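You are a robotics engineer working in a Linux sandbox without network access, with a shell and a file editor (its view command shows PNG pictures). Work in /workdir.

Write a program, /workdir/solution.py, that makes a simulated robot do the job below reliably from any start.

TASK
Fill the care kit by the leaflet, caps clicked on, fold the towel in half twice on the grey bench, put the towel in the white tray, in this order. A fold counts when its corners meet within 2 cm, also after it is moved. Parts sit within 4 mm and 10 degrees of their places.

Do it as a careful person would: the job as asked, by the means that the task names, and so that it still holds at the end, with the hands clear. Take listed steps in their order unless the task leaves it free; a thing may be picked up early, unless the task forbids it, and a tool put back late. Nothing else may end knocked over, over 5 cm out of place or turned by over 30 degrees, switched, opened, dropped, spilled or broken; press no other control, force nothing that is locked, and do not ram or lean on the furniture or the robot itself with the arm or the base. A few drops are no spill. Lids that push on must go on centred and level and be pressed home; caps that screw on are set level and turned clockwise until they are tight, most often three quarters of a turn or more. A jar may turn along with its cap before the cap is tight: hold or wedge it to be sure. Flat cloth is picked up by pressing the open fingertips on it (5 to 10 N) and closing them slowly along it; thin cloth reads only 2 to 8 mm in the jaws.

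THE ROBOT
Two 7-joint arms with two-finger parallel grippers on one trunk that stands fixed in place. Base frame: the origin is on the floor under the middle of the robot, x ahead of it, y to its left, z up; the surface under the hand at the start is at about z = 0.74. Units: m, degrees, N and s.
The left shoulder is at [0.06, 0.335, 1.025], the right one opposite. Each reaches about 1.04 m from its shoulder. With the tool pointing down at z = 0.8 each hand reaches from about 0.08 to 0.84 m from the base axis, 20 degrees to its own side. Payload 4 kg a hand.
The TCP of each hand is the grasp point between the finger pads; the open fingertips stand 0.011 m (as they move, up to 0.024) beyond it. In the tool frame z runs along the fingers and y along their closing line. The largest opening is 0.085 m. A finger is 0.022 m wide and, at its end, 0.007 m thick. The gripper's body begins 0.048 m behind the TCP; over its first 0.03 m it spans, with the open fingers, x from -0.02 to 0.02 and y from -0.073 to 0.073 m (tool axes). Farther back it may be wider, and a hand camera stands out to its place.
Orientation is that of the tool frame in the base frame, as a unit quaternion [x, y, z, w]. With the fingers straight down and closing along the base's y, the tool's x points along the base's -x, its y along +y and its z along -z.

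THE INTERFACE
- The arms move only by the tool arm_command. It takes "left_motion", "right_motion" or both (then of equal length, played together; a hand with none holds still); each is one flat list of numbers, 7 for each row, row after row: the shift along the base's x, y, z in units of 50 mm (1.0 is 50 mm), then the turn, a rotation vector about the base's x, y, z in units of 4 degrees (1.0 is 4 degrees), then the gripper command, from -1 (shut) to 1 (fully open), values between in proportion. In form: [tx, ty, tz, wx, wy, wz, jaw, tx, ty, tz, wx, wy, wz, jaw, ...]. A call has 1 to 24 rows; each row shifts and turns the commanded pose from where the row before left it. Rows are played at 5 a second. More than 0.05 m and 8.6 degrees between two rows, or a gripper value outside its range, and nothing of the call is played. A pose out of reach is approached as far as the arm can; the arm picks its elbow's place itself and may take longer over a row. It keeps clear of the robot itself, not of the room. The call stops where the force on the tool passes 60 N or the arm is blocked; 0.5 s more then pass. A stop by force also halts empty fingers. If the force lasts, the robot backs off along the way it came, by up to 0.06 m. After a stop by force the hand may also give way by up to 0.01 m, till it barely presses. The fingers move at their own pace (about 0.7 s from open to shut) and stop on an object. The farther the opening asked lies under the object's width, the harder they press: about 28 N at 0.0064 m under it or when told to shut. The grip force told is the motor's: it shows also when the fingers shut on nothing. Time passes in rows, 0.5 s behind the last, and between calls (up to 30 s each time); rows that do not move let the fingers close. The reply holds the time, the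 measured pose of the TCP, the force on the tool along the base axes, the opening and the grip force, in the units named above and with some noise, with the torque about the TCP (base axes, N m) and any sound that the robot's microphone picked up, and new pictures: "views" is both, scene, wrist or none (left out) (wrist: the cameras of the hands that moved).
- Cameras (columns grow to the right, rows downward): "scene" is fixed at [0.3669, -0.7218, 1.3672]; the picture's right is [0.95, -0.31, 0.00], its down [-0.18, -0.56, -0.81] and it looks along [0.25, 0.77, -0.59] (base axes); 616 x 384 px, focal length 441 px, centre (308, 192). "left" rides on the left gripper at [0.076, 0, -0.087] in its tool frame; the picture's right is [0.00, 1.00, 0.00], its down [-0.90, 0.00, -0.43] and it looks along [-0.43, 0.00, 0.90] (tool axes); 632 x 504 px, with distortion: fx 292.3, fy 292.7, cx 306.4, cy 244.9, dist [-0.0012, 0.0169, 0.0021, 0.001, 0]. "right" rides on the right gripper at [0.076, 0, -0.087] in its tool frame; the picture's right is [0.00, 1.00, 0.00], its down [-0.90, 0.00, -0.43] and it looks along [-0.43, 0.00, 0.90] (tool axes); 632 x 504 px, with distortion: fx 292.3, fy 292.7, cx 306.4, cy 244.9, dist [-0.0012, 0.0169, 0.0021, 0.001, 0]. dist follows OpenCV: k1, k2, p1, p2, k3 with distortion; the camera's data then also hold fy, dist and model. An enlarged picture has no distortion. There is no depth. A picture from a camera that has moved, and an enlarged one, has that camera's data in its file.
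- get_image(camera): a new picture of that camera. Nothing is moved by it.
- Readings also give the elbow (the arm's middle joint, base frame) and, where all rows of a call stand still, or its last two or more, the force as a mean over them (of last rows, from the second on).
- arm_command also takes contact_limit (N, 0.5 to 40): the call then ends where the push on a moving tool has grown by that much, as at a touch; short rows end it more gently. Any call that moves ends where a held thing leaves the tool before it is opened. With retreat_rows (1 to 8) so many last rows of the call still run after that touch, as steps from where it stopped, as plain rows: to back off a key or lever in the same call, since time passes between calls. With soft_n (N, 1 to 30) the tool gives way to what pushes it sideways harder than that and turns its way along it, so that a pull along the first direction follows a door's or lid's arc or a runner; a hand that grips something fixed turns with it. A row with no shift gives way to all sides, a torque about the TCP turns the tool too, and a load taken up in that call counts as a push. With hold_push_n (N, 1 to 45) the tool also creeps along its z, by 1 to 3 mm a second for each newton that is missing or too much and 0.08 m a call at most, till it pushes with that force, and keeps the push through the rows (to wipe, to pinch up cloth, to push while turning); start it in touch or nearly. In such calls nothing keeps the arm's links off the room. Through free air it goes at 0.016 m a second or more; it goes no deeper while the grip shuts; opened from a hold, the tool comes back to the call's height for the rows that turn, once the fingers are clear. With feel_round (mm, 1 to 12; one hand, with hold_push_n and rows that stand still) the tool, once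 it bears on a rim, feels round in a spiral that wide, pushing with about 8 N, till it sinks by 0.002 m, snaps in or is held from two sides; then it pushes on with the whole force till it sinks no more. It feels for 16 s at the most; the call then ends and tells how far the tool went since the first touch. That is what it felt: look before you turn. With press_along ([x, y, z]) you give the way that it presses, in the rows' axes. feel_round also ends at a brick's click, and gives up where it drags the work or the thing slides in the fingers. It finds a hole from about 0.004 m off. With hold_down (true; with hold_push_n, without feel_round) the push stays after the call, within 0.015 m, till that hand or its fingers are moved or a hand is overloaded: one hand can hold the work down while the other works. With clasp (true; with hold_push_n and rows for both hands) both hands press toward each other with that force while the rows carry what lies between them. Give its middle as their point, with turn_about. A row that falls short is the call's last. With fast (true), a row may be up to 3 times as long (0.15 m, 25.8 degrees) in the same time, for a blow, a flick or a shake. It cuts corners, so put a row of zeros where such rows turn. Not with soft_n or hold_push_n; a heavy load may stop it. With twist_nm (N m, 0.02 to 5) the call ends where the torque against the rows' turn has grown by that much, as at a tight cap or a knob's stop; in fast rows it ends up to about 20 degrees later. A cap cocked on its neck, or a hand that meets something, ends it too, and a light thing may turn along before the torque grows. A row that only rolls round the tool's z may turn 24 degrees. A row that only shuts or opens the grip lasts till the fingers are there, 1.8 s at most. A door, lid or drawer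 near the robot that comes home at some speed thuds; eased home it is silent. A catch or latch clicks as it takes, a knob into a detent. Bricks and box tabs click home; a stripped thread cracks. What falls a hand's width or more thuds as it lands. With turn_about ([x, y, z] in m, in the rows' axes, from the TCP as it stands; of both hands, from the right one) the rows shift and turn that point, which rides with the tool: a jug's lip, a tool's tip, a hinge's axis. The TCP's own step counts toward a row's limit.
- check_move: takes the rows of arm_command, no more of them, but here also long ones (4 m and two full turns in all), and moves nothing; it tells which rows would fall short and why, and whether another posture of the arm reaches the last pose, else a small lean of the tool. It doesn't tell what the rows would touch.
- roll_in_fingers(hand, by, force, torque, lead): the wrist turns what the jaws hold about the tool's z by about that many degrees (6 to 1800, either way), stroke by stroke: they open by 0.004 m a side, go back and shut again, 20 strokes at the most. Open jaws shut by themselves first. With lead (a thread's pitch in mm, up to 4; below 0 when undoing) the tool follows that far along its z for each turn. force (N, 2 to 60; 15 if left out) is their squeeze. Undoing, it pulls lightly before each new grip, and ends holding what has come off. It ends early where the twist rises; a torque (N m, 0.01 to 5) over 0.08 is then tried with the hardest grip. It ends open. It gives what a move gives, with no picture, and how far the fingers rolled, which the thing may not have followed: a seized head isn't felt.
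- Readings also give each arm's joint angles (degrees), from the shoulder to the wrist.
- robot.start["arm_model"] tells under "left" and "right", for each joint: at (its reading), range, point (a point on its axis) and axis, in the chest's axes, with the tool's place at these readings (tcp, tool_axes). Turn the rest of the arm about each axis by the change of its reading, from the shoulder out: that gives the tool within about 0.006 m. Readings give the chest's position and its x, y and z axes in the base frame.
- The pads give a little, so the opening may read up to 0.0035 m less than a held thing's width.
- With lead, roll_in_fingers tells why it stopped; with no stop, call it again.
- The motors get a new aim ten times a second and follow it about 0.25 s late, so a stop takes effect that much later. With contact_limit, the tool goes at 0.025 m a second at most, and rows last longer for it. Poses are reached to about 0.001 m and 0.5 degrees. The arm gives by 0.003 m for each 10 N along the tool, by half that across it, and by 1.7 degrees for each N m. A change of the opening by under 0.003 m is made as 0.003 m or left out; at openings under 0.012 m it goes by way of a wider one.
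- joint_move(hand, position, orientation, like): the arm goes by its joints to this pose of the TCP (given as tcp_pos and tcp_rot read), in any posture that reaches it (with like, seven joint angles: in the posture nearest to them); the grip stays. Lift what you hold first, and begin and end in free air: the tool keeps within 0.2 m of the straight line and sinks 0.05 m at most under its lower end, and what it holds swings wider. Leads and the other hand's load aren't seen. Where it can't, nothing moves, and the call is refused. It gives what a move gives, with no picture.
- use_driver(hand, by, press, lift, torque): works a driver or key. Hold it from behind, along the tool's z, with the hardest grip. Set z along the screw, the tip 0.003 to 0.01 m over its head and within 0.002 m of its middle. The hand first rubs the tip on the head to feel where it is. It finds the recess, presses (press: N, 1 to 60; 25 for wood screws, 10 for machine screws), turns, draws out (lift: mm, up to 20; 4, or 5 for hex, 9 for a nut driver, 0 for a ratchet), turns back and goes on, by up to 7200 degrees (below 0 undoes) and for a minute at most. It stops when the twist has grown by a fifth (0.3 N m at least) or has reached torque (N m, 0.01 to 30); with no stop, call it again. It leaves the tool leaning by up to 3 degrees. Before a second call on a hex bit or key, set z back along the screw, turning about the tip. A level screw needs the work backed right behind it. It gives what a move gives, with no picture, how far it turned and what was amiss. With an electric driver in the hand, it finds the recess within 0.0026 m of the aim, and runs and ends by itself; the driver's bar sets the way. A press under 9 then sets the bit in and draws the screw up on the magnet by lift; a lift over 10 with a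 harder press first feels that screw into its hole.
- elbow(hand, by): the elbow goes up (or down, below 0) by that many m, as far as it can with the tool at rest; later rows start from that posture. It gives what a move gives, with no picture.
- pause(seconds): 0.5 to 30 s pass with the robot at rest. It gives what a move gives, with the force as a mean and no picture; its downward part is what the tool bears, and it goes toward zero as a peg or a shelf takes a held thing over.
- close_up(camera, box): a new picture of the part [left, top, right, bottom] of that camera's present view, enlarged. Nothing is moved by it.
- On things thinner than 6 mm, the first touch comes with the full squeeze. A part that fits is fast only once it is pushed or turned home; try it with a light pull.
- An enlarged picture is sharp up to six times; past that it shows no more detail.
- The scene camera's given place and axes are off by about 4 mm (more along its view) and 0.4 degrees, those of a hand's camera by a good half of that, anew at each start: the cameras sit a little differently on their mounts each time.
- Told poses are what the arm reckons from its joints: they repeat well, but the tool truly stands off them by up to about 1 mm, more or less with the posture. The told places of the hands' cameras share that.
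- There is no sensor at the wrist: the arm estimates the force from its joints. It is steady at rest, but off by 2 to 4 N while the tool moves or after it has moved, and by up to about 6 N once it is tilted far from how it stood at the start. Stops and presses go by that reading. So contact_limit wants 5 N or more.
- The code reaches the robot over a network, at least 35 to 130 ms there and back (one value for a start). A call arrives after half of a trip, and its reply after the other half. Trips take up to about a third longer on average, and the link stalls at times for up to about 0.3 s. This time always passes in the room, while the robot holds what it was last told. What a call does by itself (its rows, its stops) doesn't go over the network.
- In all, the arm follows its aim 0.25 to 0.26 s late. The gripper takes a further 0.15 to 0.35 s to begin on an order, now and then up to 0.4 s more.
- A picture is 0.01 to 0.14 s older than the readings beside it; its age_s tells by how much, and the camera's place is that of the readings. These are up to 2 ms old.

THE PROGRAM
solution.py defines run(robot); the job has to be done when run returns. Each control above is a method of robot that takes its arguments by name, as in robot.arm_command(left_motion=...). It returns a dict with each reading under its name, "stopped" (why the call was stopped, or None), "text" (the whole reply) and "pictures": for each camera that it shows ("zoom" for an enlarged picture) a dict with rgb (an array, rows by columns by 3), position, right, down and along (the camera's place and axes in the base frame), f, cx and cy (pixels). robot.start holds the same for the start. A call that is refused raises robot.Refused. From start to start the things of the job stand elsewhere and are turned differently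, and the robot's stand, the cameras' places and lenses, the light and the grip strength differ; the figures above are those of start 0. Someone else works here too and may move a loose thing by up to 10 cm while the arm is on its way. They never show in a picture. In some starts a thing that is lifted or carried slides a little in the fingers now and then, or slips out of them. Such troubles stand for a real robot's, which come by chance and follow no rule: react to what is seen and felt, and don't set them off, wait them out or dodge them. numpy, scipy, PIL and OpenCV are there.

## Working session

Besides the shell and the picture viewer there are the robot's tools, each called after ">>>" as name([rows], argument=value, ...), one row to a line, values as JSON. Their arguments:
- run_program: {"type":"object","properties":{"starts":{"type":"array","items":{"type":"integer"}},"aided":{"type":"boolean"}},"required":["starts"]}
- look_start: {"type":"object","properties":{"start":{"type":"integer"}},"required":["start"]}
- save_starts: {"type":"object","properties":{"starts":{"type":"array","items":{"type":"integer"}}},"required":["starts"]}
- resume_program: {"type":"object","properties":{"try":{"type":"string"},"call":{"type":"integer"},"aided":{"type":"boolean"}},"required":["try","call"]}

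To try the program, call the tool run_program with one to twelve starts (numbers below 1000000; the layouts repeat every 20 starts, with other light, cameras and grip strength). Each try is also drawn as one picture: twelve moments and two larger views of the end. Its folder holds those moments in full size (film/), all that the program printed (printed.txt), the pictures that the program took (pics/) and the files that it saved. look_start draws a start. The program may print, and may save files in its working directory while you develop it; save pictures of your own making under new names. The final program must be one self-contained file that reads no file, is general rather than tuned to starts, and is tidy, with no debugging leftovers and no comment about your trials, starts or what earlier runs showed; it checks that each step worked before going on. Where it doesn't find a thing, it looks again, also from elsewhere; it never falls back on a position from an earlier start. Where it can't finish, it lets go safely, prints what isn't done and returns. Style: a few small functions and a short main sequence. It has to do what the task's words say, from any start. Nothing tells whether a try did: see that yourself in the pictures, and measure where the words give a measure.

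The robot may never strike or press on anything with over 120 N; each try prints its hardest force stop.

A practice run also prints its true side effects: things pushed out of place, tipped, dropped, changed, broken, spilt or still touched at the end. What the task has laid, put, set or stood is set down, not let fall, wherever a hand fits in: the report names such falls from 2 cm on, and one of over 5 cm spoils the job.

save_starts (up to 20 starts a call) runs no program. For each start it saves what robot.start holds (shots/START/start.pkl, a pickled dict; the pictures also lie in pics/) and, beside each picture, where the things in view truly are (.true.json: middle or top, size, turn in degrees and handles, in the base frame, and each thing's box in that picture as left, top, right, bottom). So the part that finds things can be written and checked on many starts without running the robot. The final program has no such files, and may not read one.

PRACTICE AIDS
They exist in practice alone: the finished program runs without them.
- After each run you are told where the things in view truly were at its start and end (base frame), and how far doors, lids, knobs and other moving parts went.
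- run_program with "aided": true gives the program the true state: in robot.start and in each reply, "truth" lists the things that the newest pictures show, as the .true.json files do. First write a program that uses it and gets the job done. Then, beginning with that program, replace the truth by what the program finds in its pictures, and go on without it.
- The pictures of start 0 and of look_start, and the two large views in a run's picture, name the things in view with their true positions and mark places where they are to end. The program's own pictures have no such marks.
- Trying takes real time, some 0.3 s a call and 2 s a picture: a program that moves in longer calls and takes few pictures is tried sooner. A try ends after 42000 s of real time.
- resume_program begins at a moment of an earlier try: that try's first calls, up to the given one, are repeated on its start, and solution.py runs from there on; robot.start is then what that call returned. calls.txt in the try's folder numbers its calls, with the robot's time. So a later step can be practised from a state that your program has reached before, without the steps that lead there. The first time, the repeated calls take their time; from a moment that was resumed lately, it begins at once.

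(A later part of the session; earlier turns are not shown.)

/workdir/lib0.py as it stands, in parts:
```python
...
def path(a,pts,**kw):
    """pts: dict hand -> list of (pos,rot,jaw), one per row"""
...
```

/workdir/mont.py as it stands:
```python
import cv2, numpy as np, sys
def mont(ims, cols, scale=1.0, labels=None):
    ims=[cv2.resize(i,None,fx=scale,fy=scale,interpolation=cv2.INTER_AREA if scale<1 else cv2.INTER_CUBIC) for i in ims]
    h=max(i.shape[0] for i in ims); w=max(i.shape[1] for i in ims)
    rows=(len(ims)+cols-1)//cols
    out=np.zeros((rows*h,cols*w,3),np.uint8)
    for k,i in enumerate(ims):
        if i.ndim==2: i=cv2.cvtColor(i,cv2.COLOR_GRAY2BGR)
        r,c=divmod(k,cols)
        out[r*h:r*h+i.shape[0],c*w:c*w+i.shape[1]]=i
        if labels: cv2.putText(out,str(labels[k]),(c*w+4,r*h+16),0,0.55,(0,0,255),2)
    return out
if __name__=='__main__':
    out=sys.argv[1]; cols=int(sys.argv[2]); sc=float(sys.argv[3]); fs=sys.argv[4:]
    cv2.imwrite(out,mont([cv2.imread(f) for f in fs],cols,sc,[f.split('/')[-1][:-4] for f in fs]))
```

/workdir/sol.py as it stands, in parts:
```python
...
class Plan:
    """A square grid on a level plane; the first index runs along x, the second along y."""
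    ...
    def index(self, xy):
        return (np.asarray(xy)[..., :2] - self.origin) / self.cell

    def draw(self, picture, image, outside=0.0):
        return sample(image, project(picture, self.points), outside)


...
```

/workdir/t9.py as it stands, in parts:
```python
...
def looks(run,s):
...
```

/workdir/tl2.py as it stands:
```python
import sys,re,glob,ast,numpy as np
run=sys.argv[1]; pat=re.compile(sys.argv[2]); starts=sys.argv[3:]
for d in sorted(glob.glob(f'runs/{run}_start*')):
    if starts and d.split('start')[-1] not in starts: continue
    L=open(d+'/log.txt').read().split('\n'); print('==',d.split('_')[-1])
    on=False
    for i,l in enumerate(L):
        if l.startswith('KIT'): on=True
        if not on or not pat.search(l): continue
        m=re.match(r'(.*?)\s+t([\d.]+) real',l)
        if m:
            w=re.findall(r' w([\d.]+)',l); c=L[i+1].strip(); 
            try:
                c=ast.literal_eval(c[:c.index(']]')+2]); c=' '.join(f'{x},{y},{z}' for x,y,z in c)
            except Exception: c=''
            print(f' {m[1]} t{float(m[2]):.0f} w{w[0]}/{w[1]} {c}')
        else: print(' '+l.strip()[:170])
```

```bash
cd /workdir && cat z2.py && python3 tl2.py 047 'find|slid|under|gripped|rightgrip|held|offered|both|passed|smoothed|FOLD2' 70 71 73 68 60 63 | cut -c1-170; sed -n 300,465p src/c_towel.py
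```

```text
"""z2.py ncols width  RUN_start:tag:cam[:w] ...  (tag may be regex; cam scene/left/right; w = wide picture)"""
import sys,glob,pickle,re,numpy as np,cv2
from sol import project
cols,W=int(sys.argv[1]),int(sys.argv[2]); tiles=[]
for a in sys.argv[3:]:
    run,tag,cams,*w=a.split(':')
    r,ss=run.split('_')
    for s in ss.split(','):
      for f in sorted(glob.glob(f'runs/{r}_start{s}/snap_*.pkl')):
        name=f.split('snap_')[-1][:-4]
        if not re.fullmatch(r'(\d+_)?('+tag+')(_\\w+)?',name): continue
        d=pickle.load(open(f,'rb'))
        for cam in cams.split(','):
            p=d['wide' if w else 'zoom'].get(cam)
            if p is None: continue
            im=p['rgb'][:,:,::-1].copy(); k=W/im.shape[1]; im=cv2.resize(im,(W,int(W*0.8)),interpolation=cv2.INTER_AREA); ky=im.shape[0]/p['rgb'].shape[0]
            for j,(u,v) in enumerate(project(p,d['corners'])):
                if abs(u)<5000 and abs(v)<5000: cv2.circle(im,(int(u*k),int(v*ky)),2,[(0,0,255),(0,255,0),(255,0,0),(255,0,255)][j],-1)
            cv2.putText(im,f'{s} {name} {cam[0]}',(3,12),0,0.42,(0,0,0),3); cv2.putText(im,f'{s} {name} {cam[0]}',(3,12),0,0.42,(255,255,255),1)
            tiles.append(im)
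while len(tiles)%cols: tiles.append(tiles[0]*0)
cv2.imwrite('viz/a.png',np.vstack([np.hstack(tiles[i:i+cols]) for i in range(0,len(tiles),cols)]))
print(len(tiles))
== start60
 slid t308 w84.3/85.3 686,156,1 626,345,4 393,405,2 394,146,1
 find t310 w84.3/85.3 686,156,1 626,345,4 393,405,2 394,146,1
 rightgrip t331 w2.8/1.9 549,77,1 632,335,13 386,398,1 427,119,54
 find t339 w85.3/1.9 576,73,1 632,335,13 386,400,1 385,158,34
 slid t346 w85.3/1.9 572,91,1 632,347,8 391,429,-2 391,162,35
 under t353 w55.5/1.9 572,91,1 632,347,8 392,421,16 391,162,35
 gripped t357 w1.9/1.9 572,91,1 631,347,8 394,424,18 391,162,35
 held t359 w1.9/1.9 572,91,1 630,349,9 394,426,50 391,155,53
 find t405 w85.3/85.3 415,92,2 395,382,1 417,380,10 454,97,4
 slid t413 w85.3/85.3 399,138,2 397,423,-17 417,428,-4 437,141,4
 under t421 w54.2/85.3 399,138,2 410,426,3 421,414,37 437,141,4
 gripped t425 w2.8/85.3 399,138,2 406,431,14 422,421,23 437,141,4
 find t442 w85.3/85.3 401,142,1 405,134,12 428,135,1 439,146,2
 FOLD2 t442 w85.3/85.3 401,142,1 405,134,12 428,135,1 439,146,2
 smoothed t448 w85.3/85.3 401,142,1 405,134,12 428,135,1 439,146,2
 find t450 w85.3/85.3 401,142,1 405,134,12 428,135,1 439,146,2
 slid t461 w85.3/85.3 407,429,-6 400,426,12 401,403,1 413,392,2
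 under t468 w54.2/85.3 412,426,1 400,416,25 401,401,1 413,391,3
 gripped t472 w2.5/85.3 412,425,8 400,421,27 401,402,3 413,391,4
 offered t482 w2.8/59.5 444,176,328 452,167,336 414,161,40 377,166,38
 both t486 w2.8/9.9 466,176,325 466,164,332 412,155,45 375,162,42
 passed t491 w29.5/9.9 449,112,66 466,164,332 432,183,43 444,223,1
== start63
 slid t291 w83.6/84.0 634,57,16 625,204,11 406,307,2 405,43,1
 find t293 w83.6/84.0 634,57,16 625,204,11 406,307,2 405,43,1
 rightgrip t314 w1.9/1.5 577,27,12 621,195,1 387,291,2 447,14,52
 find t322 w84.7/1.5 577,23,15 621,195,1 387,293,2 395,55,33
 slid t329 w84.7/1.5 569,21,10 615,208,9 391,331,0 390,62,33
 under t336 w56.6/1.5 569,21,10 615,208,9 391,321,20 390,62,33
 gripped t340 w1.9/1.5 569,21,10 615,208,9 393,323,20 390,62,33
 held t342 w1.9/1.5 569,21,10 615,208,9 393,328,52 390,54,51
 find t378 w85.1/85.1 378,-23,8 440,255,1 427,258,17 395,-29,1
 slid t386 w85.1/85.1 427,43,7 441,319,-20 425,331,-3 445,41,1
 under t393 w54.0/85.1 427,43,7 442,305,14 424,309,40 445,41,1
 gripped t398 w2.3/85.1 427,43,8 440,317,13 427,313,34 445,40,1
 find t414 w85.1/85.1 425,46,1 436,59,20 426,41,1 446,43,1
 FOLD2 t414 w85.1/85.1 425,46,1 436,59,20 426,41,1 446,43,1
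 smoothed t420 w85.1/85.1 422,45,1 419,50,17 421,40,2 443,41,1
 find t422 w85.1/85.1 422,45,1 419,50,17 421,40,2 443,41,1
 slid t433 w85.1/85.1 428,330,-3 433,335,13 423,332,-2 424,310,1
 under t440 w54.3/85.1 431,328,9 431,326,27 427,332,9 425,309,5
 gripped t444 w4.2/85.1 432,328,10 435,321,39 428,333,10 428,310,5
 offered t454 w4.2/61.2 439,89,321 485,76,329 445,82,334 443,72,316
 both t458 w4.2/8.4 439,89,321 482,77,338 451,76,328 465,77,311
 passed t462 w30.0/8.4 366,108,68 475,83,338 450,75,327 464,77,311
== start68
 slid t302 w83.8/85.1 566,101,14 552,245,1 319,319,-26 339,49,6
 find t304 w83.8/85.1 566,101,14 552,245,1 319,319,-26 339,49,6
 rightgrip t326 w1.9/1.6 489,26,19 549,210,1 297,295,1 378,29,60
 find t334 w85.1/1.6 488,20,11 549,210,1 297,299,1 323,65,36
 slid t341 w85.1/1.6 484,32,9 549,210,1 313,328,-18 310,66,35
 under t349 w54.4/1.6 484,32,9 549,210,1 319,333,19 310,66,35
 gripped t353 w1.9/1.6 484,32,9 549,210,1 324,335,25 310,66,35
 held t355 w1.9/1.6 485,32,10 549,214,1 325,335,62 309,58,53
 find t399 w85.1/85.1 293,-24,4 329,267,1 333,273,4 293,-19,7
 slid t406 w84.8/85.1 328,27,5 330,321,0 332,327,1 328,32,7
 under t414 w54.1/85.1 328,27,5 335,319,7 331,325,11 328,32,7
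 gripped t418 w2.6/85.1 328,27,5 332,318,14 329,324,17 328,32,7
 find t436 w85.1/85.1 328,27,3 325,41,7 323,28,5 327,32,3
 FOLD2 t436 w85.1/85.1 328,27,3 325,41,7 323,28,5 327,32,3
 smoothed t442 w76.2/85.1 321,15,2 313,30,6 315,16,5 320,20,3
 find t444 w85.1/85.1 321,15,2 313,30,6 315,16,5 320,20,3
 slid t455 w85.1/85.1 315,323,2 331,330,7 317,328,4 321,324,3
 under t462 w54.4/85.1 316,318,4 331,316,27 318,323,15 322,318,11
 gripped t467 w3.2/85.1 314,316,7 332,321,21 320,324,12 323,319,10
 offered t477 w3.2/61.1 300,149,74 394,76,325 378,75,326 376,71,318
 both t481 w3.2/9.0 312,164,71 401,76,326 396,65,328 391,75,300
 passed t485 w30.4/3.2 359,195,65 401,75,326 400,62,326 398,77,298
== start70
 slid t272 w84.0/84.7 579,5,7 558,189,1 323,237,1 320,10,2
 find t274 w84.0/84.7 579,5,7 558,189,1 323,237,1 320,10,2
 rightgrip t295 w1.9/1.5 506,-68,1 528,147,1 316,200,1 355,-21,57
 find t303 w85.1/1.5 511,-69,1 528,146,1 314,212,1 309,24,35
 slid t310 w85.1/1.5 514,-30,1 530,177,1 303,247,28 315,18,38
 under t317 w56.6/1.5 535,-36,1 517,179,1 298,238,1 314,23,34
 gripped t321 w0.0/1.5 535,-36,1 517,179,1 298,238,1 314,23,34
== start71
 slid t337 w85.1/83.2 314,30,7 331,261,-29 517,285,-17 493,33,3
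 find t339 w85.1/83.2 314,30,7 331,261,-29 517,285,-17 493,33,3
 rightgrip t360 w2.9/1.9 316,6,86 317,270,-16 502,255,4 405,18,41
 find t368 w84.8/1.9 302,47,39 321,260,-30 502,255,3 396,18,3
 slid t377 w84.8/1.9 362,15,40 314,257,1 503,254,5 451,7,3
 under t385 w56.8/1.9 362,15,40 314,257,1 503,254,5 451,7,3
 gripped t390 w0.0/1.9 362,15,40 314,257,1 503,254,5 451,7,3
== start73
 slid t314 w85.3/84.1 604,66,1 639,313,11 385,275,2 387,56,1
 find t316 w85.3/84.1 604,66,1 639,313,11 385,275,2 387,56,1
 rightgrip t338 w10.7/1.7 522,19,1 627,244,11 375,225,3 419,25,55
 find t346 w85.3/1.7 521,19,1 625,243,11 370,234,3 377,67,31
 slid t354 w85.3/1.7 559,21,5 619,283,11 361,302,19 371,63,34
 under t361 w54.5/1.7 559,21,5 619,283,11 362,286,11 371,63,34
 gripped t365 w0.0/1.7 559,21,5 619,283,11 360,286,12 371,63,34
 !! stopped in row 5 (left hand): the held thing left the tool; the commanded pose is now the measured one {'left': [0.465, 0.17, 0.806, 242.564, -8.294, -15.976, 0.0], '
 SPOILT stopped in row 5 (left hand): the held thing left the tool; the commanded pose is now the measured one
```

```bash
cd /workdir && python3 z2.py 4 420 '047_70,73,68,60:under:scene,left' '047_68,63,60:offered:scene,right' && cp viz/a.png viz/b.png
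```

```text
24
```

View /workdir/viz/b.png

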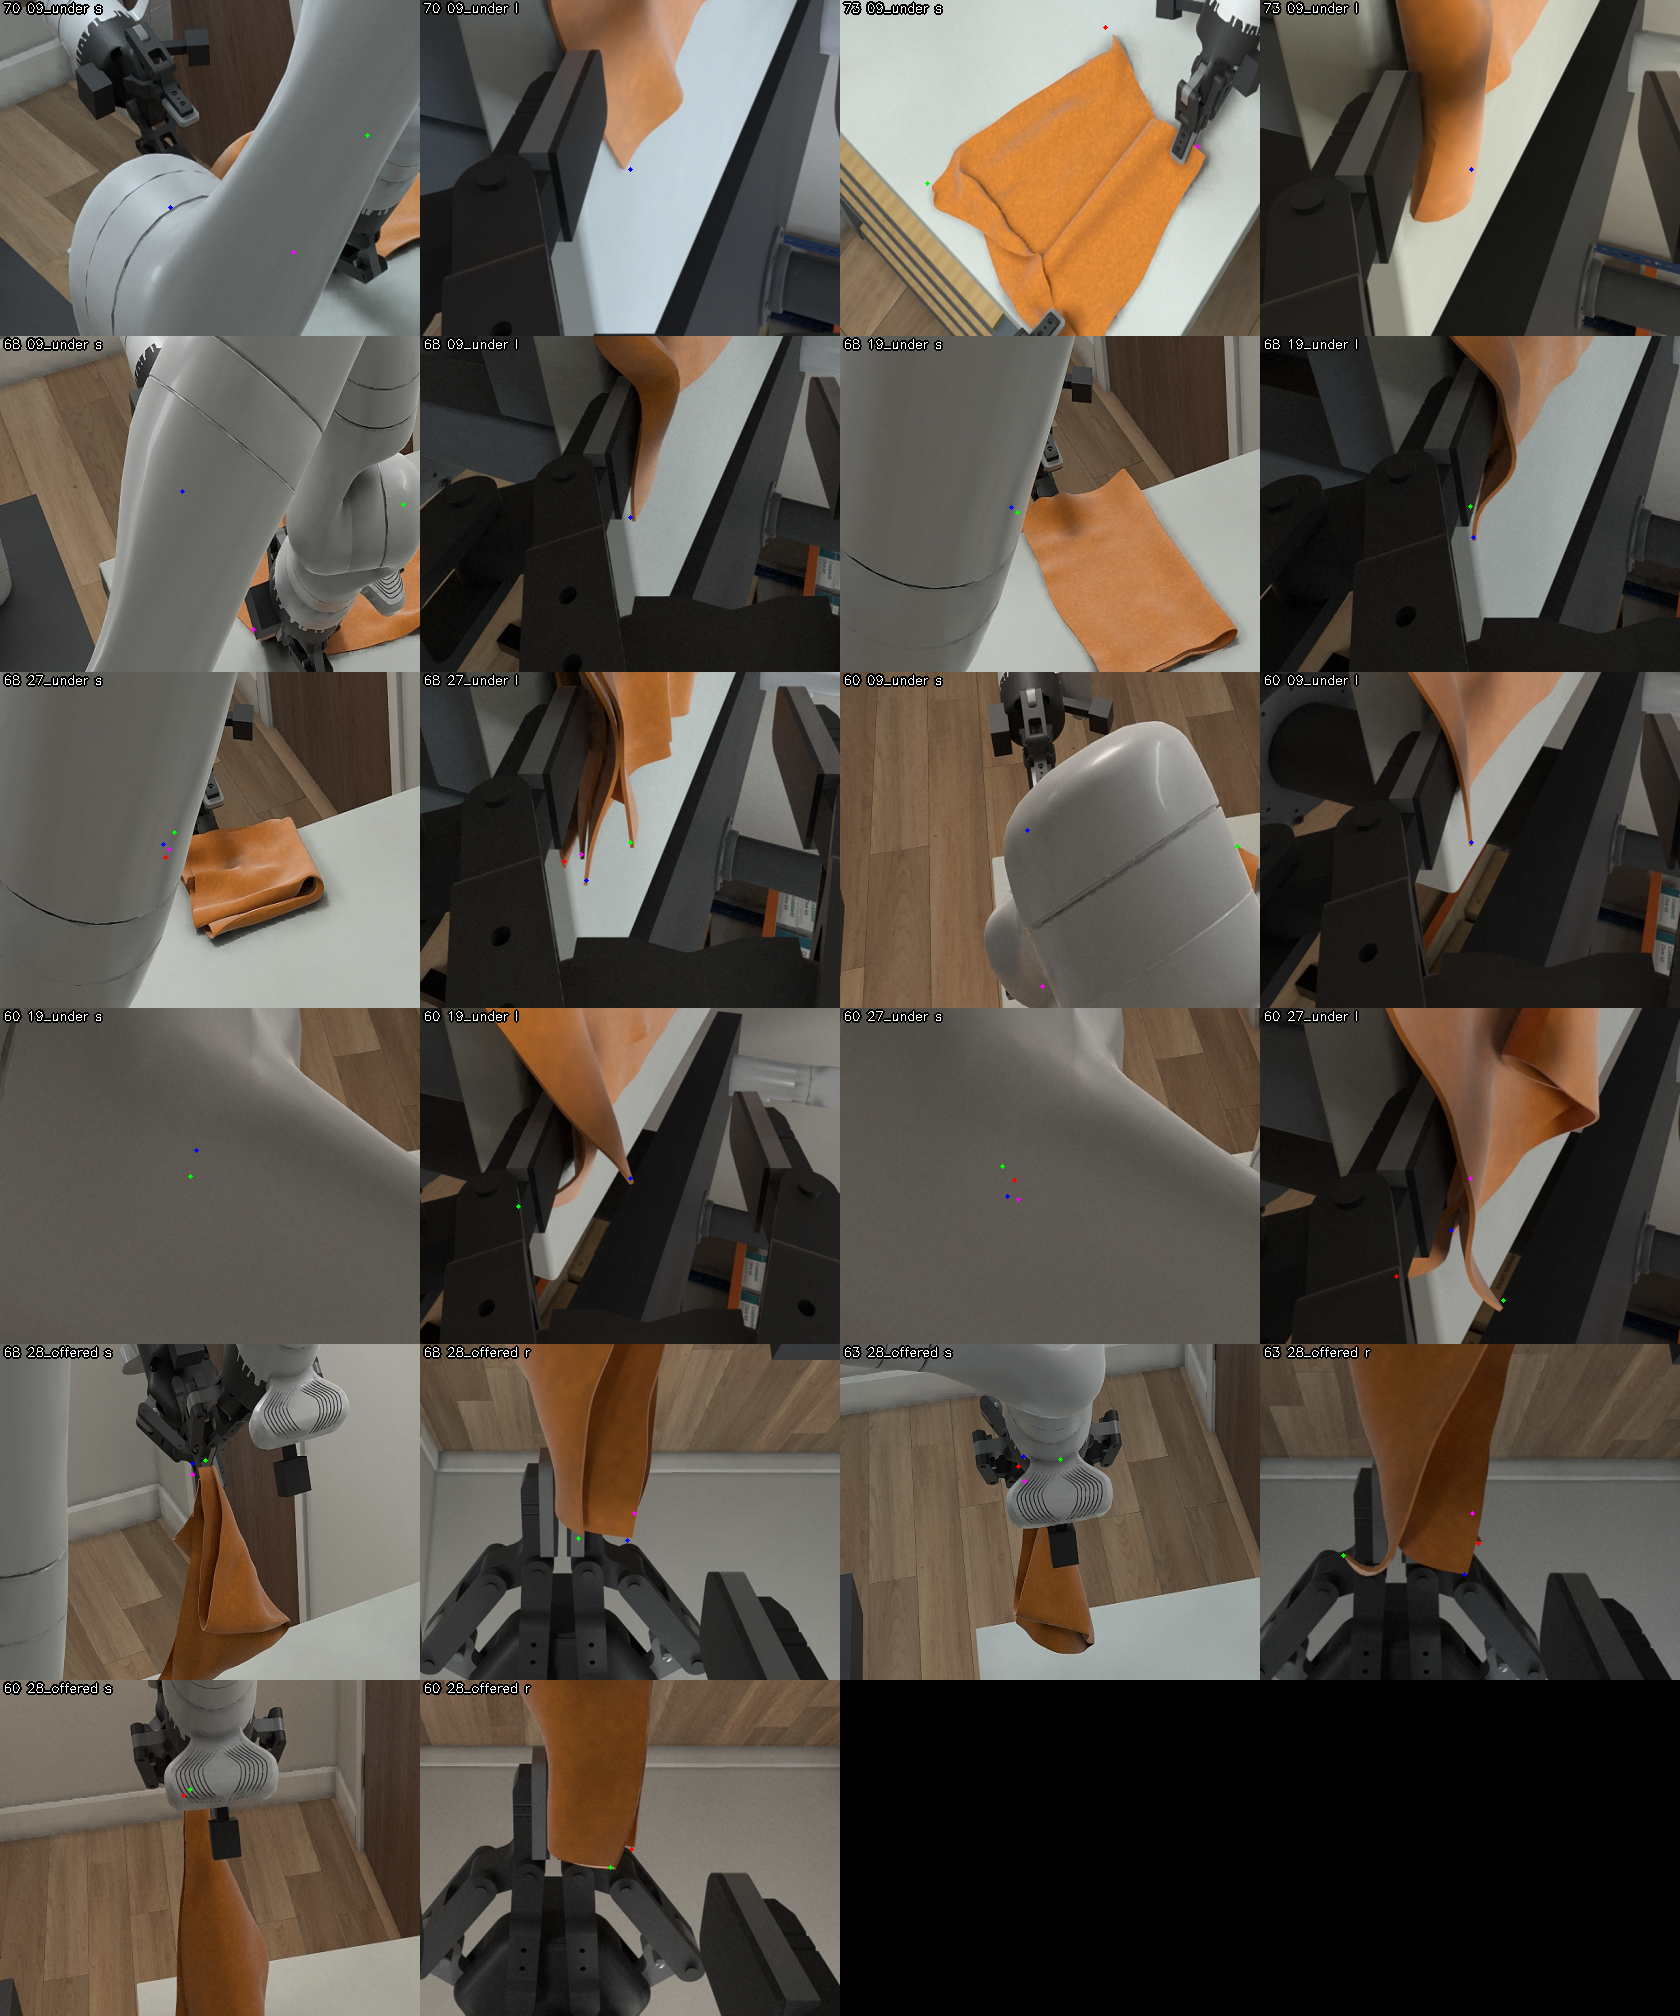

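```bash
cd /workdir && python3 z2.py 6 330 '047_60,63,68:arc:left,right:w' '047_60,63,68:drawn|off:scene' && cp viz/a.png viz/b.png
```

```text
36
```

View /workdir/viz/b.png

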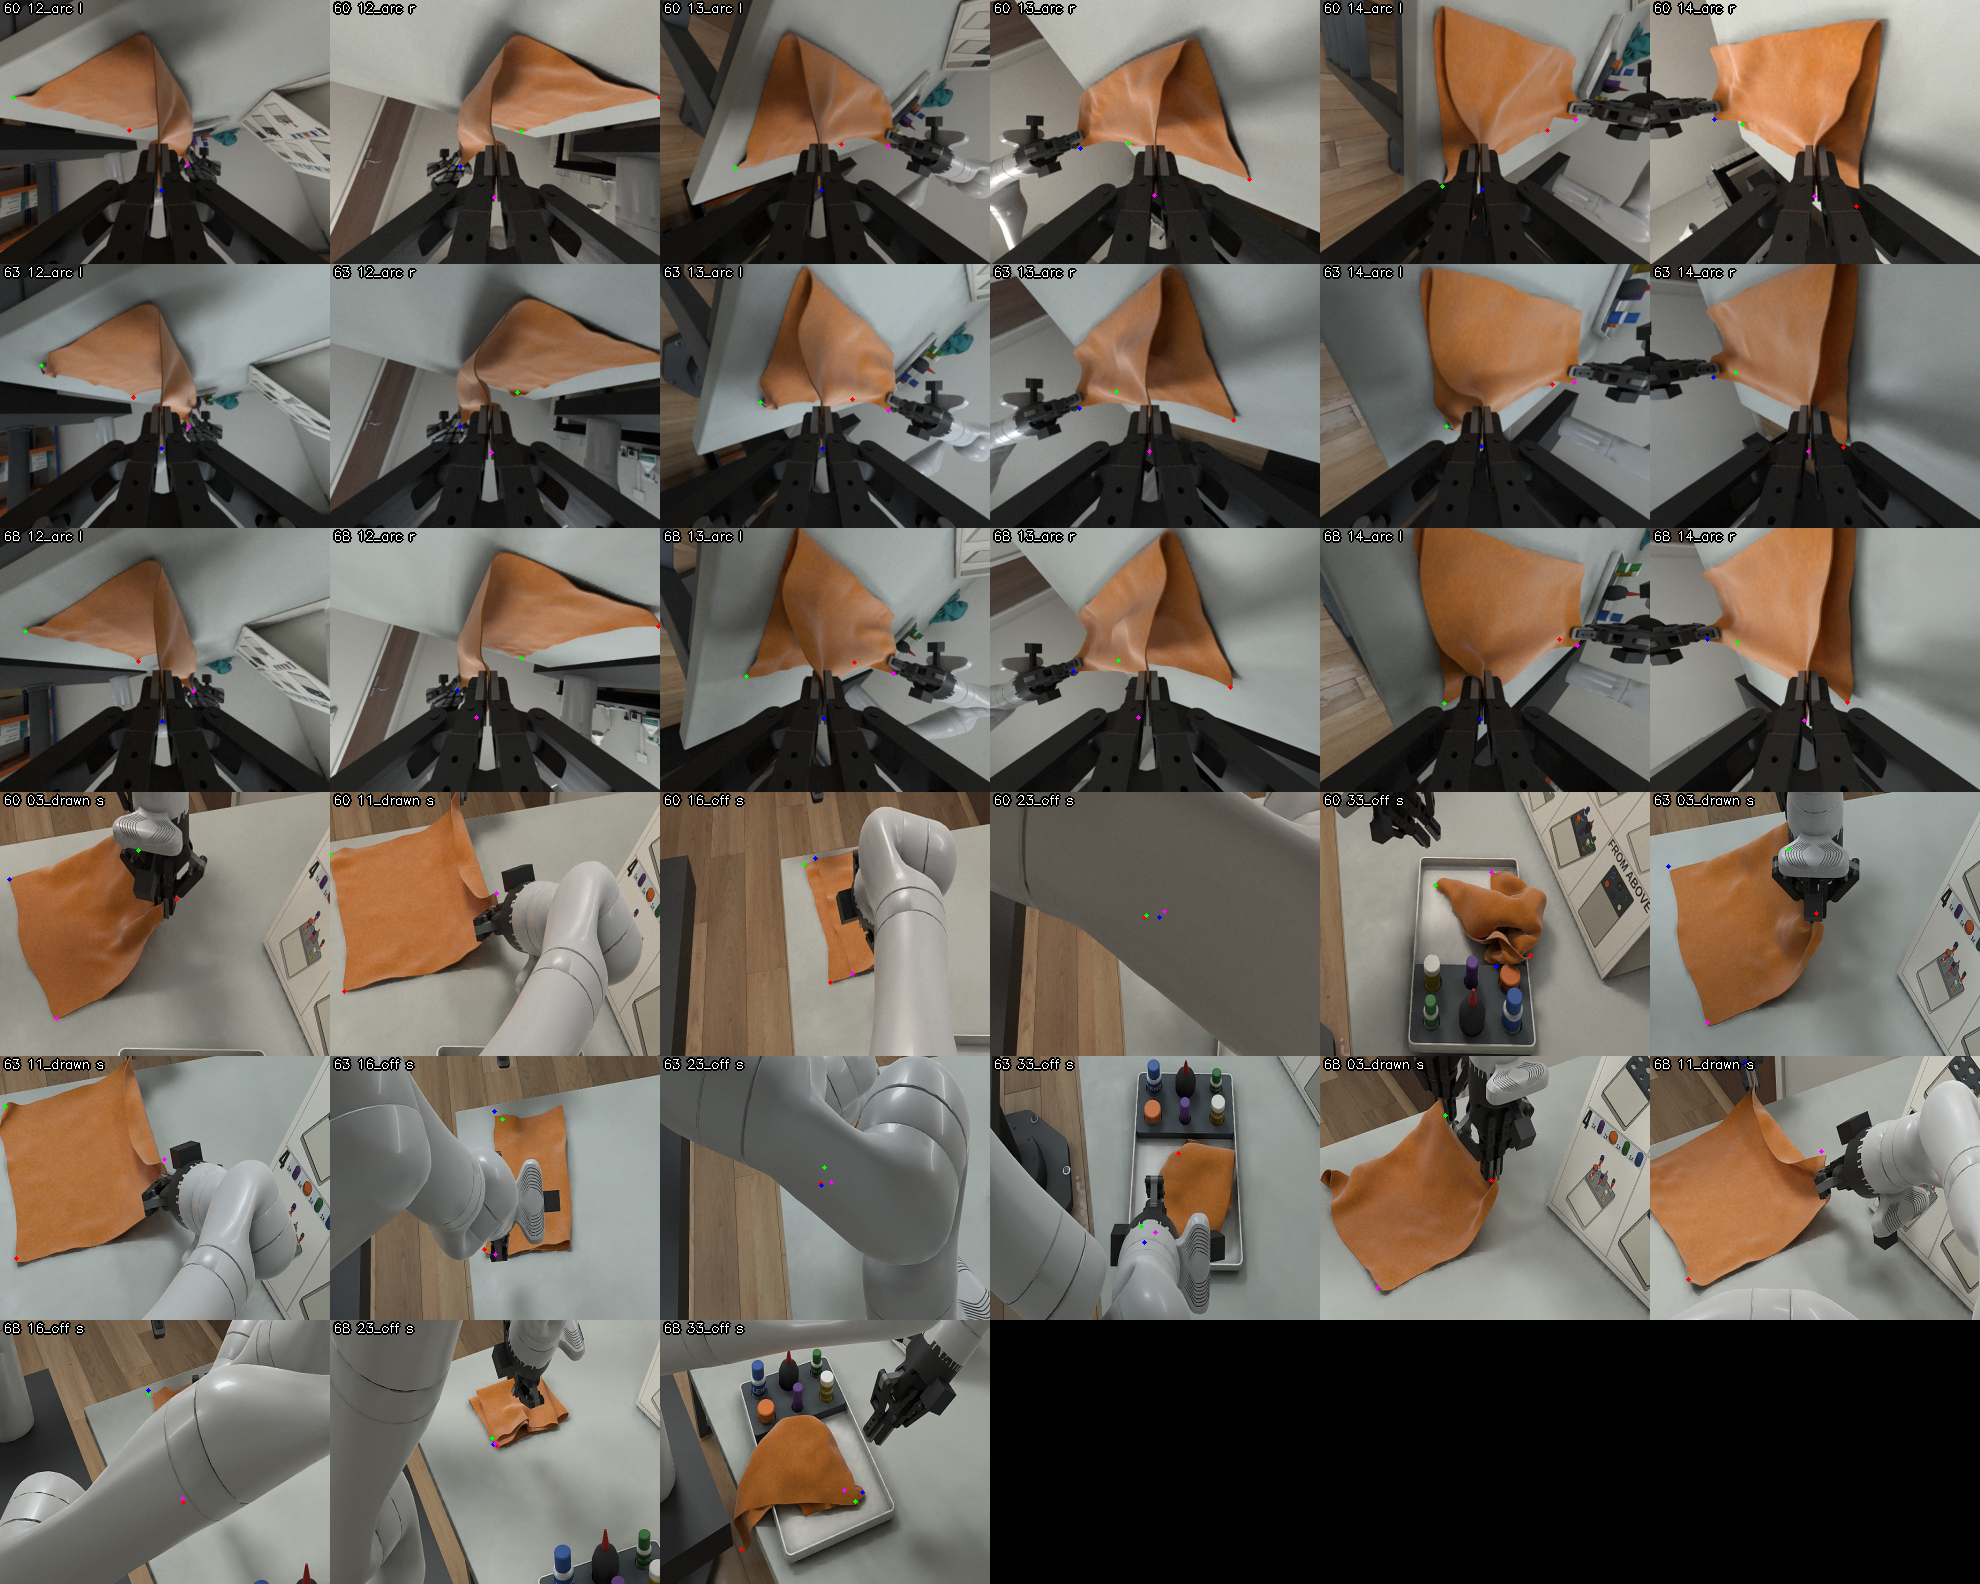

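```bash
cd /workdir && cat t9.py; grep -h 'KIT done' -A1 runs/047_start6[03]/log.txt | cut -c1-200; grep -h 'look area' runs/047_start60/log.txt | cut -c1-100; grep -h 'END' runs/047_start60/log.txt | cut -c1-100; sed -n 296,465p src/c_towel.py; ls -la src
```

```text
# plan views of every 'look' of a run with truth corners, tips and the chosen grip: t9.py RUN ncols first starts...
from sol import *
from dev import *
from mont import mont
import re
def looks(run,s):
    fs=sorted(glob.glob(f'runs/{run}_start{s}/pics/*_left.png')); out=[]; k=-9
    L=open(f'runs/{run}_start{s}/log.txt').read().split('\n')
    T=[(float(l.split()[2]),np.array(eval(L[i+1].strip().split(']]')[0]+']]'))/1000) for i,l in enumerate(L) if l.startswith('look area')]
    bx,by=BENCH[s%20]
    for f in fs[2:]:
        p=loadpic(f); no=int(f.split('/')[-1][:3])
        if p['position'][2]<1.12: continue
        big=Plan([bx-0.2,by+0.45],0.35,0.001,0.744); pts,area=outline(big,big.draw(p,towel_mask(p)))
        if T and abs(area-T[0][0])<0.0006: out.append((no,p,pts,area,T.pop(0)[1]))
    return out
if __name__=='__main__':
    import pickle
    run=sys.argv[1]; n=int(sys.argv[2]); first=int(sys.argv[3]); ims=[];lab=[]
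    for s in map(int,sys.argv[4:]):
        cache=f'/tmp/looks_{run}_{s}.pkl'
        if not os.path.exists(cache): pickle.dump(looks(run,s),open(cache,'wb'))
        bx,by=BENCH[s%20]; row=[]
        for no,p,pts,area,own in pickle.load(open(cache,'rb'))[first:first+n]:
            plan=Plan([bx-0.2,by+0.45],0.2,0.001,0.744); im=plan.draw(p,p['rgb'][:,:,::-1].copy()); px=lambda q:tuple(plan.index(q).astype(int)[::-1].tolist())
            found=tips(pts); opts=ranked(pts,found,no>4)
            for (w,g),col in zip(opts[:1],((255,0,0),(0,160,0))):
                c,a,sp,inw=g.line(); cv2.line(im,px(c+sp/2*heading(a)),px(c-sp/2*heading(a)),col,2); cv2.line(im,px(c),px(c+0.03*inw),col,2); cv2.circle(im,px(c-sp/2*heading(a)),8,col,2)
            for k,o in enumerate(own): cv2.circle(im,px(o),5,(255,255,0),-1)
            for t in found:
                if t.angle<125: cv2.putText(im,f'{t.angle:.0f}/{t.quality*10:.0f}',px(t.place+0.03*t.inward-[0,0.03]),0,0.6,(0,0,0),2)
            row.append((im,f'{s}:{no} {opts[0][0]:.1f} a{area*1000:.0f}' if opts else 'none'))
        row+=[(np.zeros((401,401,3),np.uint8),'')]*(n-len(row)); ims+=[r[0] for r in row]; lab+=[r[1] for r in row]
    cv2.imwrite('viz/a.png',mont(ims,n,min(1,1500/401/n),lab))
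KIT done 238.8 {'v': 'B', 'passes': 0}
look area 0.0240 t258.4 real1013 stop=None |l [0.537, 0.159, 1.091] F[-1.3, 0.6, 0.7] w85.3 |r [0.478, -0.25, 1.02] F[1.6, -1.7, 3.3] w85.3
--
KIT done 221.6 {'v': 'B', 'passes': 0}
look area 0.0235 t241.1 real921 stop=None |l [0.536, 0.058, 1.092] F[-0.9, 0.6, 0.8] w85.1 |r [0.478, -0.321, 1.019] F[0.2, 0.0, 0.3] w85.1
look area 0.0240 t258.4 real1013 stop=None |l [0.537, 0.159, 1.091] F[-1.3, 0.6, 0.7] w85.3 |r [0.47
look area 0.0668 t297.9 real1384 stop=None |l [0.471, 0.241, 1.092] F[-0.9, 1.1, 0.2] w84.3 |r [0.47
END        t505.8 real2956 stop=None |l [0.47, 0.312, 1.125] F[-0.8, 1.0, 0.3] w29.5 |r [0.517, -0.1
total 100
drwxr-xr-x  2 agent agent  4096 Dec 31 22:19 .
drwxr-xr-x 10 agent agent  4096 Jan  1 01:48 ..
-rw-r--r--  1 agent agent 17796 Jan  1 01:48 a_base.py
-rw-r--r--  1 agent agent 25947 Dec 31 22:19 b_kit.py
-rw-r--r--  1 agent agent 11008 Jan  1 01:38 c_towel.py
-rw-r--r--  1 agent agent 28823 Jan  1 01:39 d_fold.py
```

```bash
cd /workdir && sed -n 60,230p src/d_fold.py
```

```text
class Towel:
    def __init__(self, arms):
        self.arms = arms
        self.front = self.left = self.spot = None

    def note(self, tag):
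        pass

    def cheat(self, what, value):
        return value

    # ------------------------------------------------------------ looking

    def view(self, target, distance, yaw, lean=9.0, off_axis=16.5, outward=None, **others):
        """The left hand's picture of a place on the bench."""
        p = within_reach("left", view_pose("left", at_height(target, BENCH_Z), distance, yaw, lean, off_axis), outward)
        self.arms.move({"left": p, **others}, step=0.05, rest=1, views="wrist")
        return self.arms.seen("left")

    def survey_bench(self):
        """Measure the bench's front and left edges, and the left camera's mounting."""
        for target, yaw in (((0.42, 0.28), 270), ((0.35, 0.25), 180), ((0.45, 0.5), 270), ((0.45, 0.1), 270)):
            pictures = [self.view(target, 0.52, yaw)]
            guess = find_bench(pictures[0])
            if guess is None:
                continue
            pictures += [self.view(guess[:2] + place, 0.26, yaw, 0, 20, X)
                         for place, yaw in (((0.14, -0.05), 270), ((0.07, -0.1), 180), ((0.14, -0.06), 90))]
            corner, mount, share = fit_edges(bench_edges, [dict(p, rgb=p["rgb"][..., 2:].repeat(3, axis=2)) for p in pictures],
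                                             guess, np.zeros(6), 0.012)
            print("bench", corner.round(4).tolist(), (mount * 1000).round(1), round(share, 2))
            if share > 0.6:
                self.arms.mount["left"] = mount
                self.front, self.left = from_frame(corner, [0.0, -0.15])[0], from_frame(corner, [0.12, 0.0])[1]
                self.spot = np.array([np.clip(0.36, self.front + 0.035, self.front + 0.085) + TOWEL_SIDE / 2, self.left - 0.17])
                return
        raise Failed("the bench's edges were not found")

    def park(self, y):
        """The right hand's waiting pose. A twisted arm is lifted and brought there at once."""
        arms, p = self.arms, pose([0.48, y, BENCH_Z + 0.28], 205)
        if arms.twisted("right"):
            here = arms.pose["right"]
            arms.go("right", within_reach("right", changed(here, -0.04 * np.r_[Y, 0.0], z=max(here[2], BENCH_Z + 0.22), opening=OPEN)), step=0.05)
            arms.untwist("right", p)
        return p

    def look(self, centre, room=0.0):
        """Outline and area of the towel, seen from above."""
        yaw = min((180, 270), key=lambda y: abs(y - self.arms.pose["left"][3]))
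        picture = self.view(centre, 0.45, yaw, right=self.park(min(centre[1] - 0.38, -0.25) - room))
        self.arms.untwist("right")
        plan = Plan(centre, 0.35, 0.001, BENCH_Z + 0.004)
        return outline(plan, plan.draw(picture, towel_mask(picture)))

    def locate(self, centre):
        """The towel's outline and area from right above it. It is looked for round a place, then round others."""
        for place in (centre, *(self.spot + step for step in ((0.0, -0.25), (0.2, 0.0), (-0.15, 0.0)))):
            points, area = self.look(place)
            if area > 0.004:
                middle = points.mean(axis=0)
                return self.look(middle) if np.linalg.norm(middle - place) > 0.08 else (points, area)
        raise Failed("the towel was not found on the bench")

    def tip_near(self, picture, place, inward, reach):
        """The outermost tip near a place, or None."""
        plan = Plan(place, 0.16, 0.001, BENCH_Z + 0.003)
        points = outline(plan, plan.draw(picture, towel_mask(picture)))[0]
        found = [t for t in tips(points) if t.inward @ inward > 0.7 and np.linalg.norm(t.place - place) < reach]
        print("   corner", [((t.place * 1000).round().tolist(), round(t.angle), round(float(t.quality), 2)) for t in found])
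        return min(found, key=lambda t: t.place @ inward, default=None)

    def find(self, corner, reach):
        """The corner as it is seen from straight above."""
        picture = self.view(corner.point(0.02, 0.02), 0.24, 270, 0, 20, X)
        tip = self.tip_near(picture, corner.place, heading(corner.angle - SIDE[corner.hand] * 45), reach)
        self.note("find")
        if tip is None:
            raise Spoilt("a corner is not where it should be")
        return Corner(corner.hand, tip.place, wrap(bearing(tip.inward) + SIDE[corner.hand] * 45))

    # ------------------------------------------------------------ handling cloth

    def sweep(self, poses, opening, sides):
        """Work the fingers slowly to an opening while one fingertip of each hand keeps its place."""
        paths, steps = {}, int(max(abs(opening - p[6]) for p in poses.values()) / 0.007) + 1
        for h, p in poses.items():
            gaps = p[6] + np.clip(np.arange(-1, steps + 2) / steps, 0, 1) * (opening - p[6])
            sway = 0.0006 * rotation(p).apply([1.0, 0.0, 0.0])
            paths[h] = [changed(opened(p, gaps[k], sides[h]), sway * (k % 2), opening=gaps[k + 1]) for k in range(steps + 2)]
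        if self.arms.play(paths):
            self.arms.move({h: path[-1] for h, path in paths.items()}, rest=2)

    def press(self, poses, force):
        """Set the fingertips down. Returns the poses in which they press with that force."""
        arms = self.arms
        arms.move({h: changed(p, 0.025 * UP) for h, p in poses.items()}, step=0.025, rest=2)
        free = {h: arms.force(h)[2] for h in poses}
        poses = {h: changed(p, -(0.001 + 0.0003 * force) * UP) for h, p in poses.items()}
        arms.move({h: changed(p, 0.012 * UP) for h, p in poses.items()}, poses, step=0.02, rest=2)
        return {h: changed(p, np.clip((arms.force(h)[2] - free[h] - force) * 0.0003, -0.003, 0.006) * UP) for h, p in poses.items()}

    def glide(self, *goals, speed=0.02, rest=0, **options):
        """Move through the goals with a gentle start and stop, so that the towel does not swing."""
        hands = list(goals[0])
        nodes = np.array([[self.arms.pose[h] for h in hands]] + [[goal[h] for h in hands] for goal in goals])
        spans = np.abs(np.diff(nodes, axis=0))
        cost = np.maximum(np.linalg.norm(spans[..., :3], axis=-1) / speed,
                          (spans[..., 3] + np.linalg.norm(spans[..., 4:6], axis=-1)) / 8).max(axis=1)
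        run = np.r_[0, np.cumsum(cost + 1e-6)]
        pace = np.r_[np.convolve(np.ones(int(np.ceil(run[-1]))), np.ones(4) / 4), np.zeros(rest)]
        reached = np.cumsum(pace) / pace.sum() * run[-1]
        return self.arms.play({h: [np.array([np.interp(r, run, column) for column in nodes[:, k].T]) for r in reached]
                               for k, h in enumerate(hands)}, **options)

    def gripping(self, hand):
        return self.arms.pose[hand][6] == 0.0 and self.arms.width(hand) > 0.0005

    def carry(self, *goals, **options):
        """Glide with the towel in every hand that moves."""
        why = self.glide(*goals, **options)
        if why or not all(map(self.gripping, goals[0])):
            raise Spoilt(why or "the towel is not in the fingers")

    def let_go(self, hands, opening):
        """Open the fingers, draw them back and go up."""
        arms = self.arms
        arms.move({h: changed(arms.pose[h], opening=opening) for h in hands}, rest=1)
        back = {h: changed(arms.pose[h], -0.04 * rotation(arms.pose[h]).apply(UP)) for h in hands}
        arms.move(back, {h: within_reach(h, changed(p, 0.05 * UP)) for h, p in back.items()}, step=0.025)

    def withdraw(self, uppers, rise=0.003):
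        """Lift the upper fingers, which are on these sides, and draw the lower ones out from under the towel."""
        arms = self.arms
        self.sweep({h: arms.pose[h] for h in uppers}, 0.018, {h: -side for h, side in uppers.items()})
        back = {h: changed(arms.pose[h], at_height(-0.035 * unit(arms.pose[h][4:6]), rise)) for h in uppers}
        arms.move(back, step=0.012)
        arms.move({h: changed(p, 0.08 * UP) for h, p in back.items()}, rest=1, views="wrist")
        self.note("off")

    def put_down(self):
        """Lay whatever the hands still hold down in the middle of the free part of the bench, and go up."""
        arms = self.arms
        shut = [h for h in HANDS if arms.pose[h][6] == 0.0]
        held = [h for h in shut if self.gripping(h)]
        if held:
            ends = np.mean([fingertip(arms.pose[h]) for h in held], axis=0)
            shift = at_height(self.spot - ends[:2], 0.0)
            self.glide(*[{h: within_reach(h, changed(arms.pose[h], step)) for h in shut} for step in (
                0.04 * UP, shift - 0.06 * np.r_[X, 0.0] + 0.04 * UP, shift + np.r_[0.06 * X, BENCH_Z + 0.05 - ends[2]])], speed=0.03)
        if shut:
            self.let_go(shut, 0.05)

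    def slide(self, corner, layers, *places, **followers):
        """Push the towel along with the left hand's open fingertips, so that the corner goes through the places."""
        arms = self.arms
        way, yaw = [corner] + [Corner("left", np.array(place), 0.0) for place in places], 270 if corner.angle < 45 else 90
        start, *way = [within_reach("left", touch_pose(c.point(0.06, 0.048), layers * PLY, yaw + c.angle, (0.0, 0.0), OPEN), heading(c.angle))
                       for c in way]
        arms.go("left", changed(start, 0.1 * UP), step=0.05)
        arms.untwist("left")
        pressed = self.press({"left": start}, 6.0)["left"]
        self.glide({"left": pressed, **{h: arms.pose[h] for h in followers}},
                   *[{"left": changed(p, pressed[:3] - start[:3]), **followers} for p in way], speed=0.015)
        arms.go("left", changed(way[-1], 0.02 * UP), changed(way[-1], 0.08 * UP), step=0.03)
        self.note("slid")

    def smooth(self, hand, corner, floor):
        """Stroke the folded towel's corners flat, from the inside outward."""
```

```bash
cd /workdir && cat > t17.py <<'E'
# plan views of look k for starts, 6 per row: t17.py RUN k half starts...
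from t9 import *
import pickle
run=sys.argv[1]; k=int(sys.argv[2]); half=float(sys.argv[3]); ims=[];lab=[]
for s in map(int,sys.argv[4:]):
    cache=f'/tmp/looks_{run}_{s}.pkl'
    if not os.path.exists(cache): pickle.dump(looks(run,s),open(cache,'wb'))
    L=pickle.load(open(cache,'rb'))
    if len(L)<=k: continue
    no,p,pts,area,own=L[k]; plan=Plan((pts.min(0)+pts.max(0))/2,half,half/200,0.744); im=plan.draw(p,p['rgb'][:,:,::-1].copy()); px=lambda q:tuple(plan.index(q).astype(int)[::-1].tolist())
    for j,o in enumerate(own): cv2.circle(im,px(o),4,[(0,0,255),(0,255,0),(255,0,0),(255,0,255)][j],-1)
    ims.append(im); lab.append(f'{s} a{area*1000:.0f}')
cv2.imwrite('viz/a.png',mont(ims,4,1,lab))
E
python3 t17.py 047 0 0.13 60 68 63 71 70 73 66 62 && cp viz/a.png viz/b.png; python3 t17.py 047 1 0.19 60 68 63 71 70 73 66 62 65 87 79
```

```text
(no output)
```

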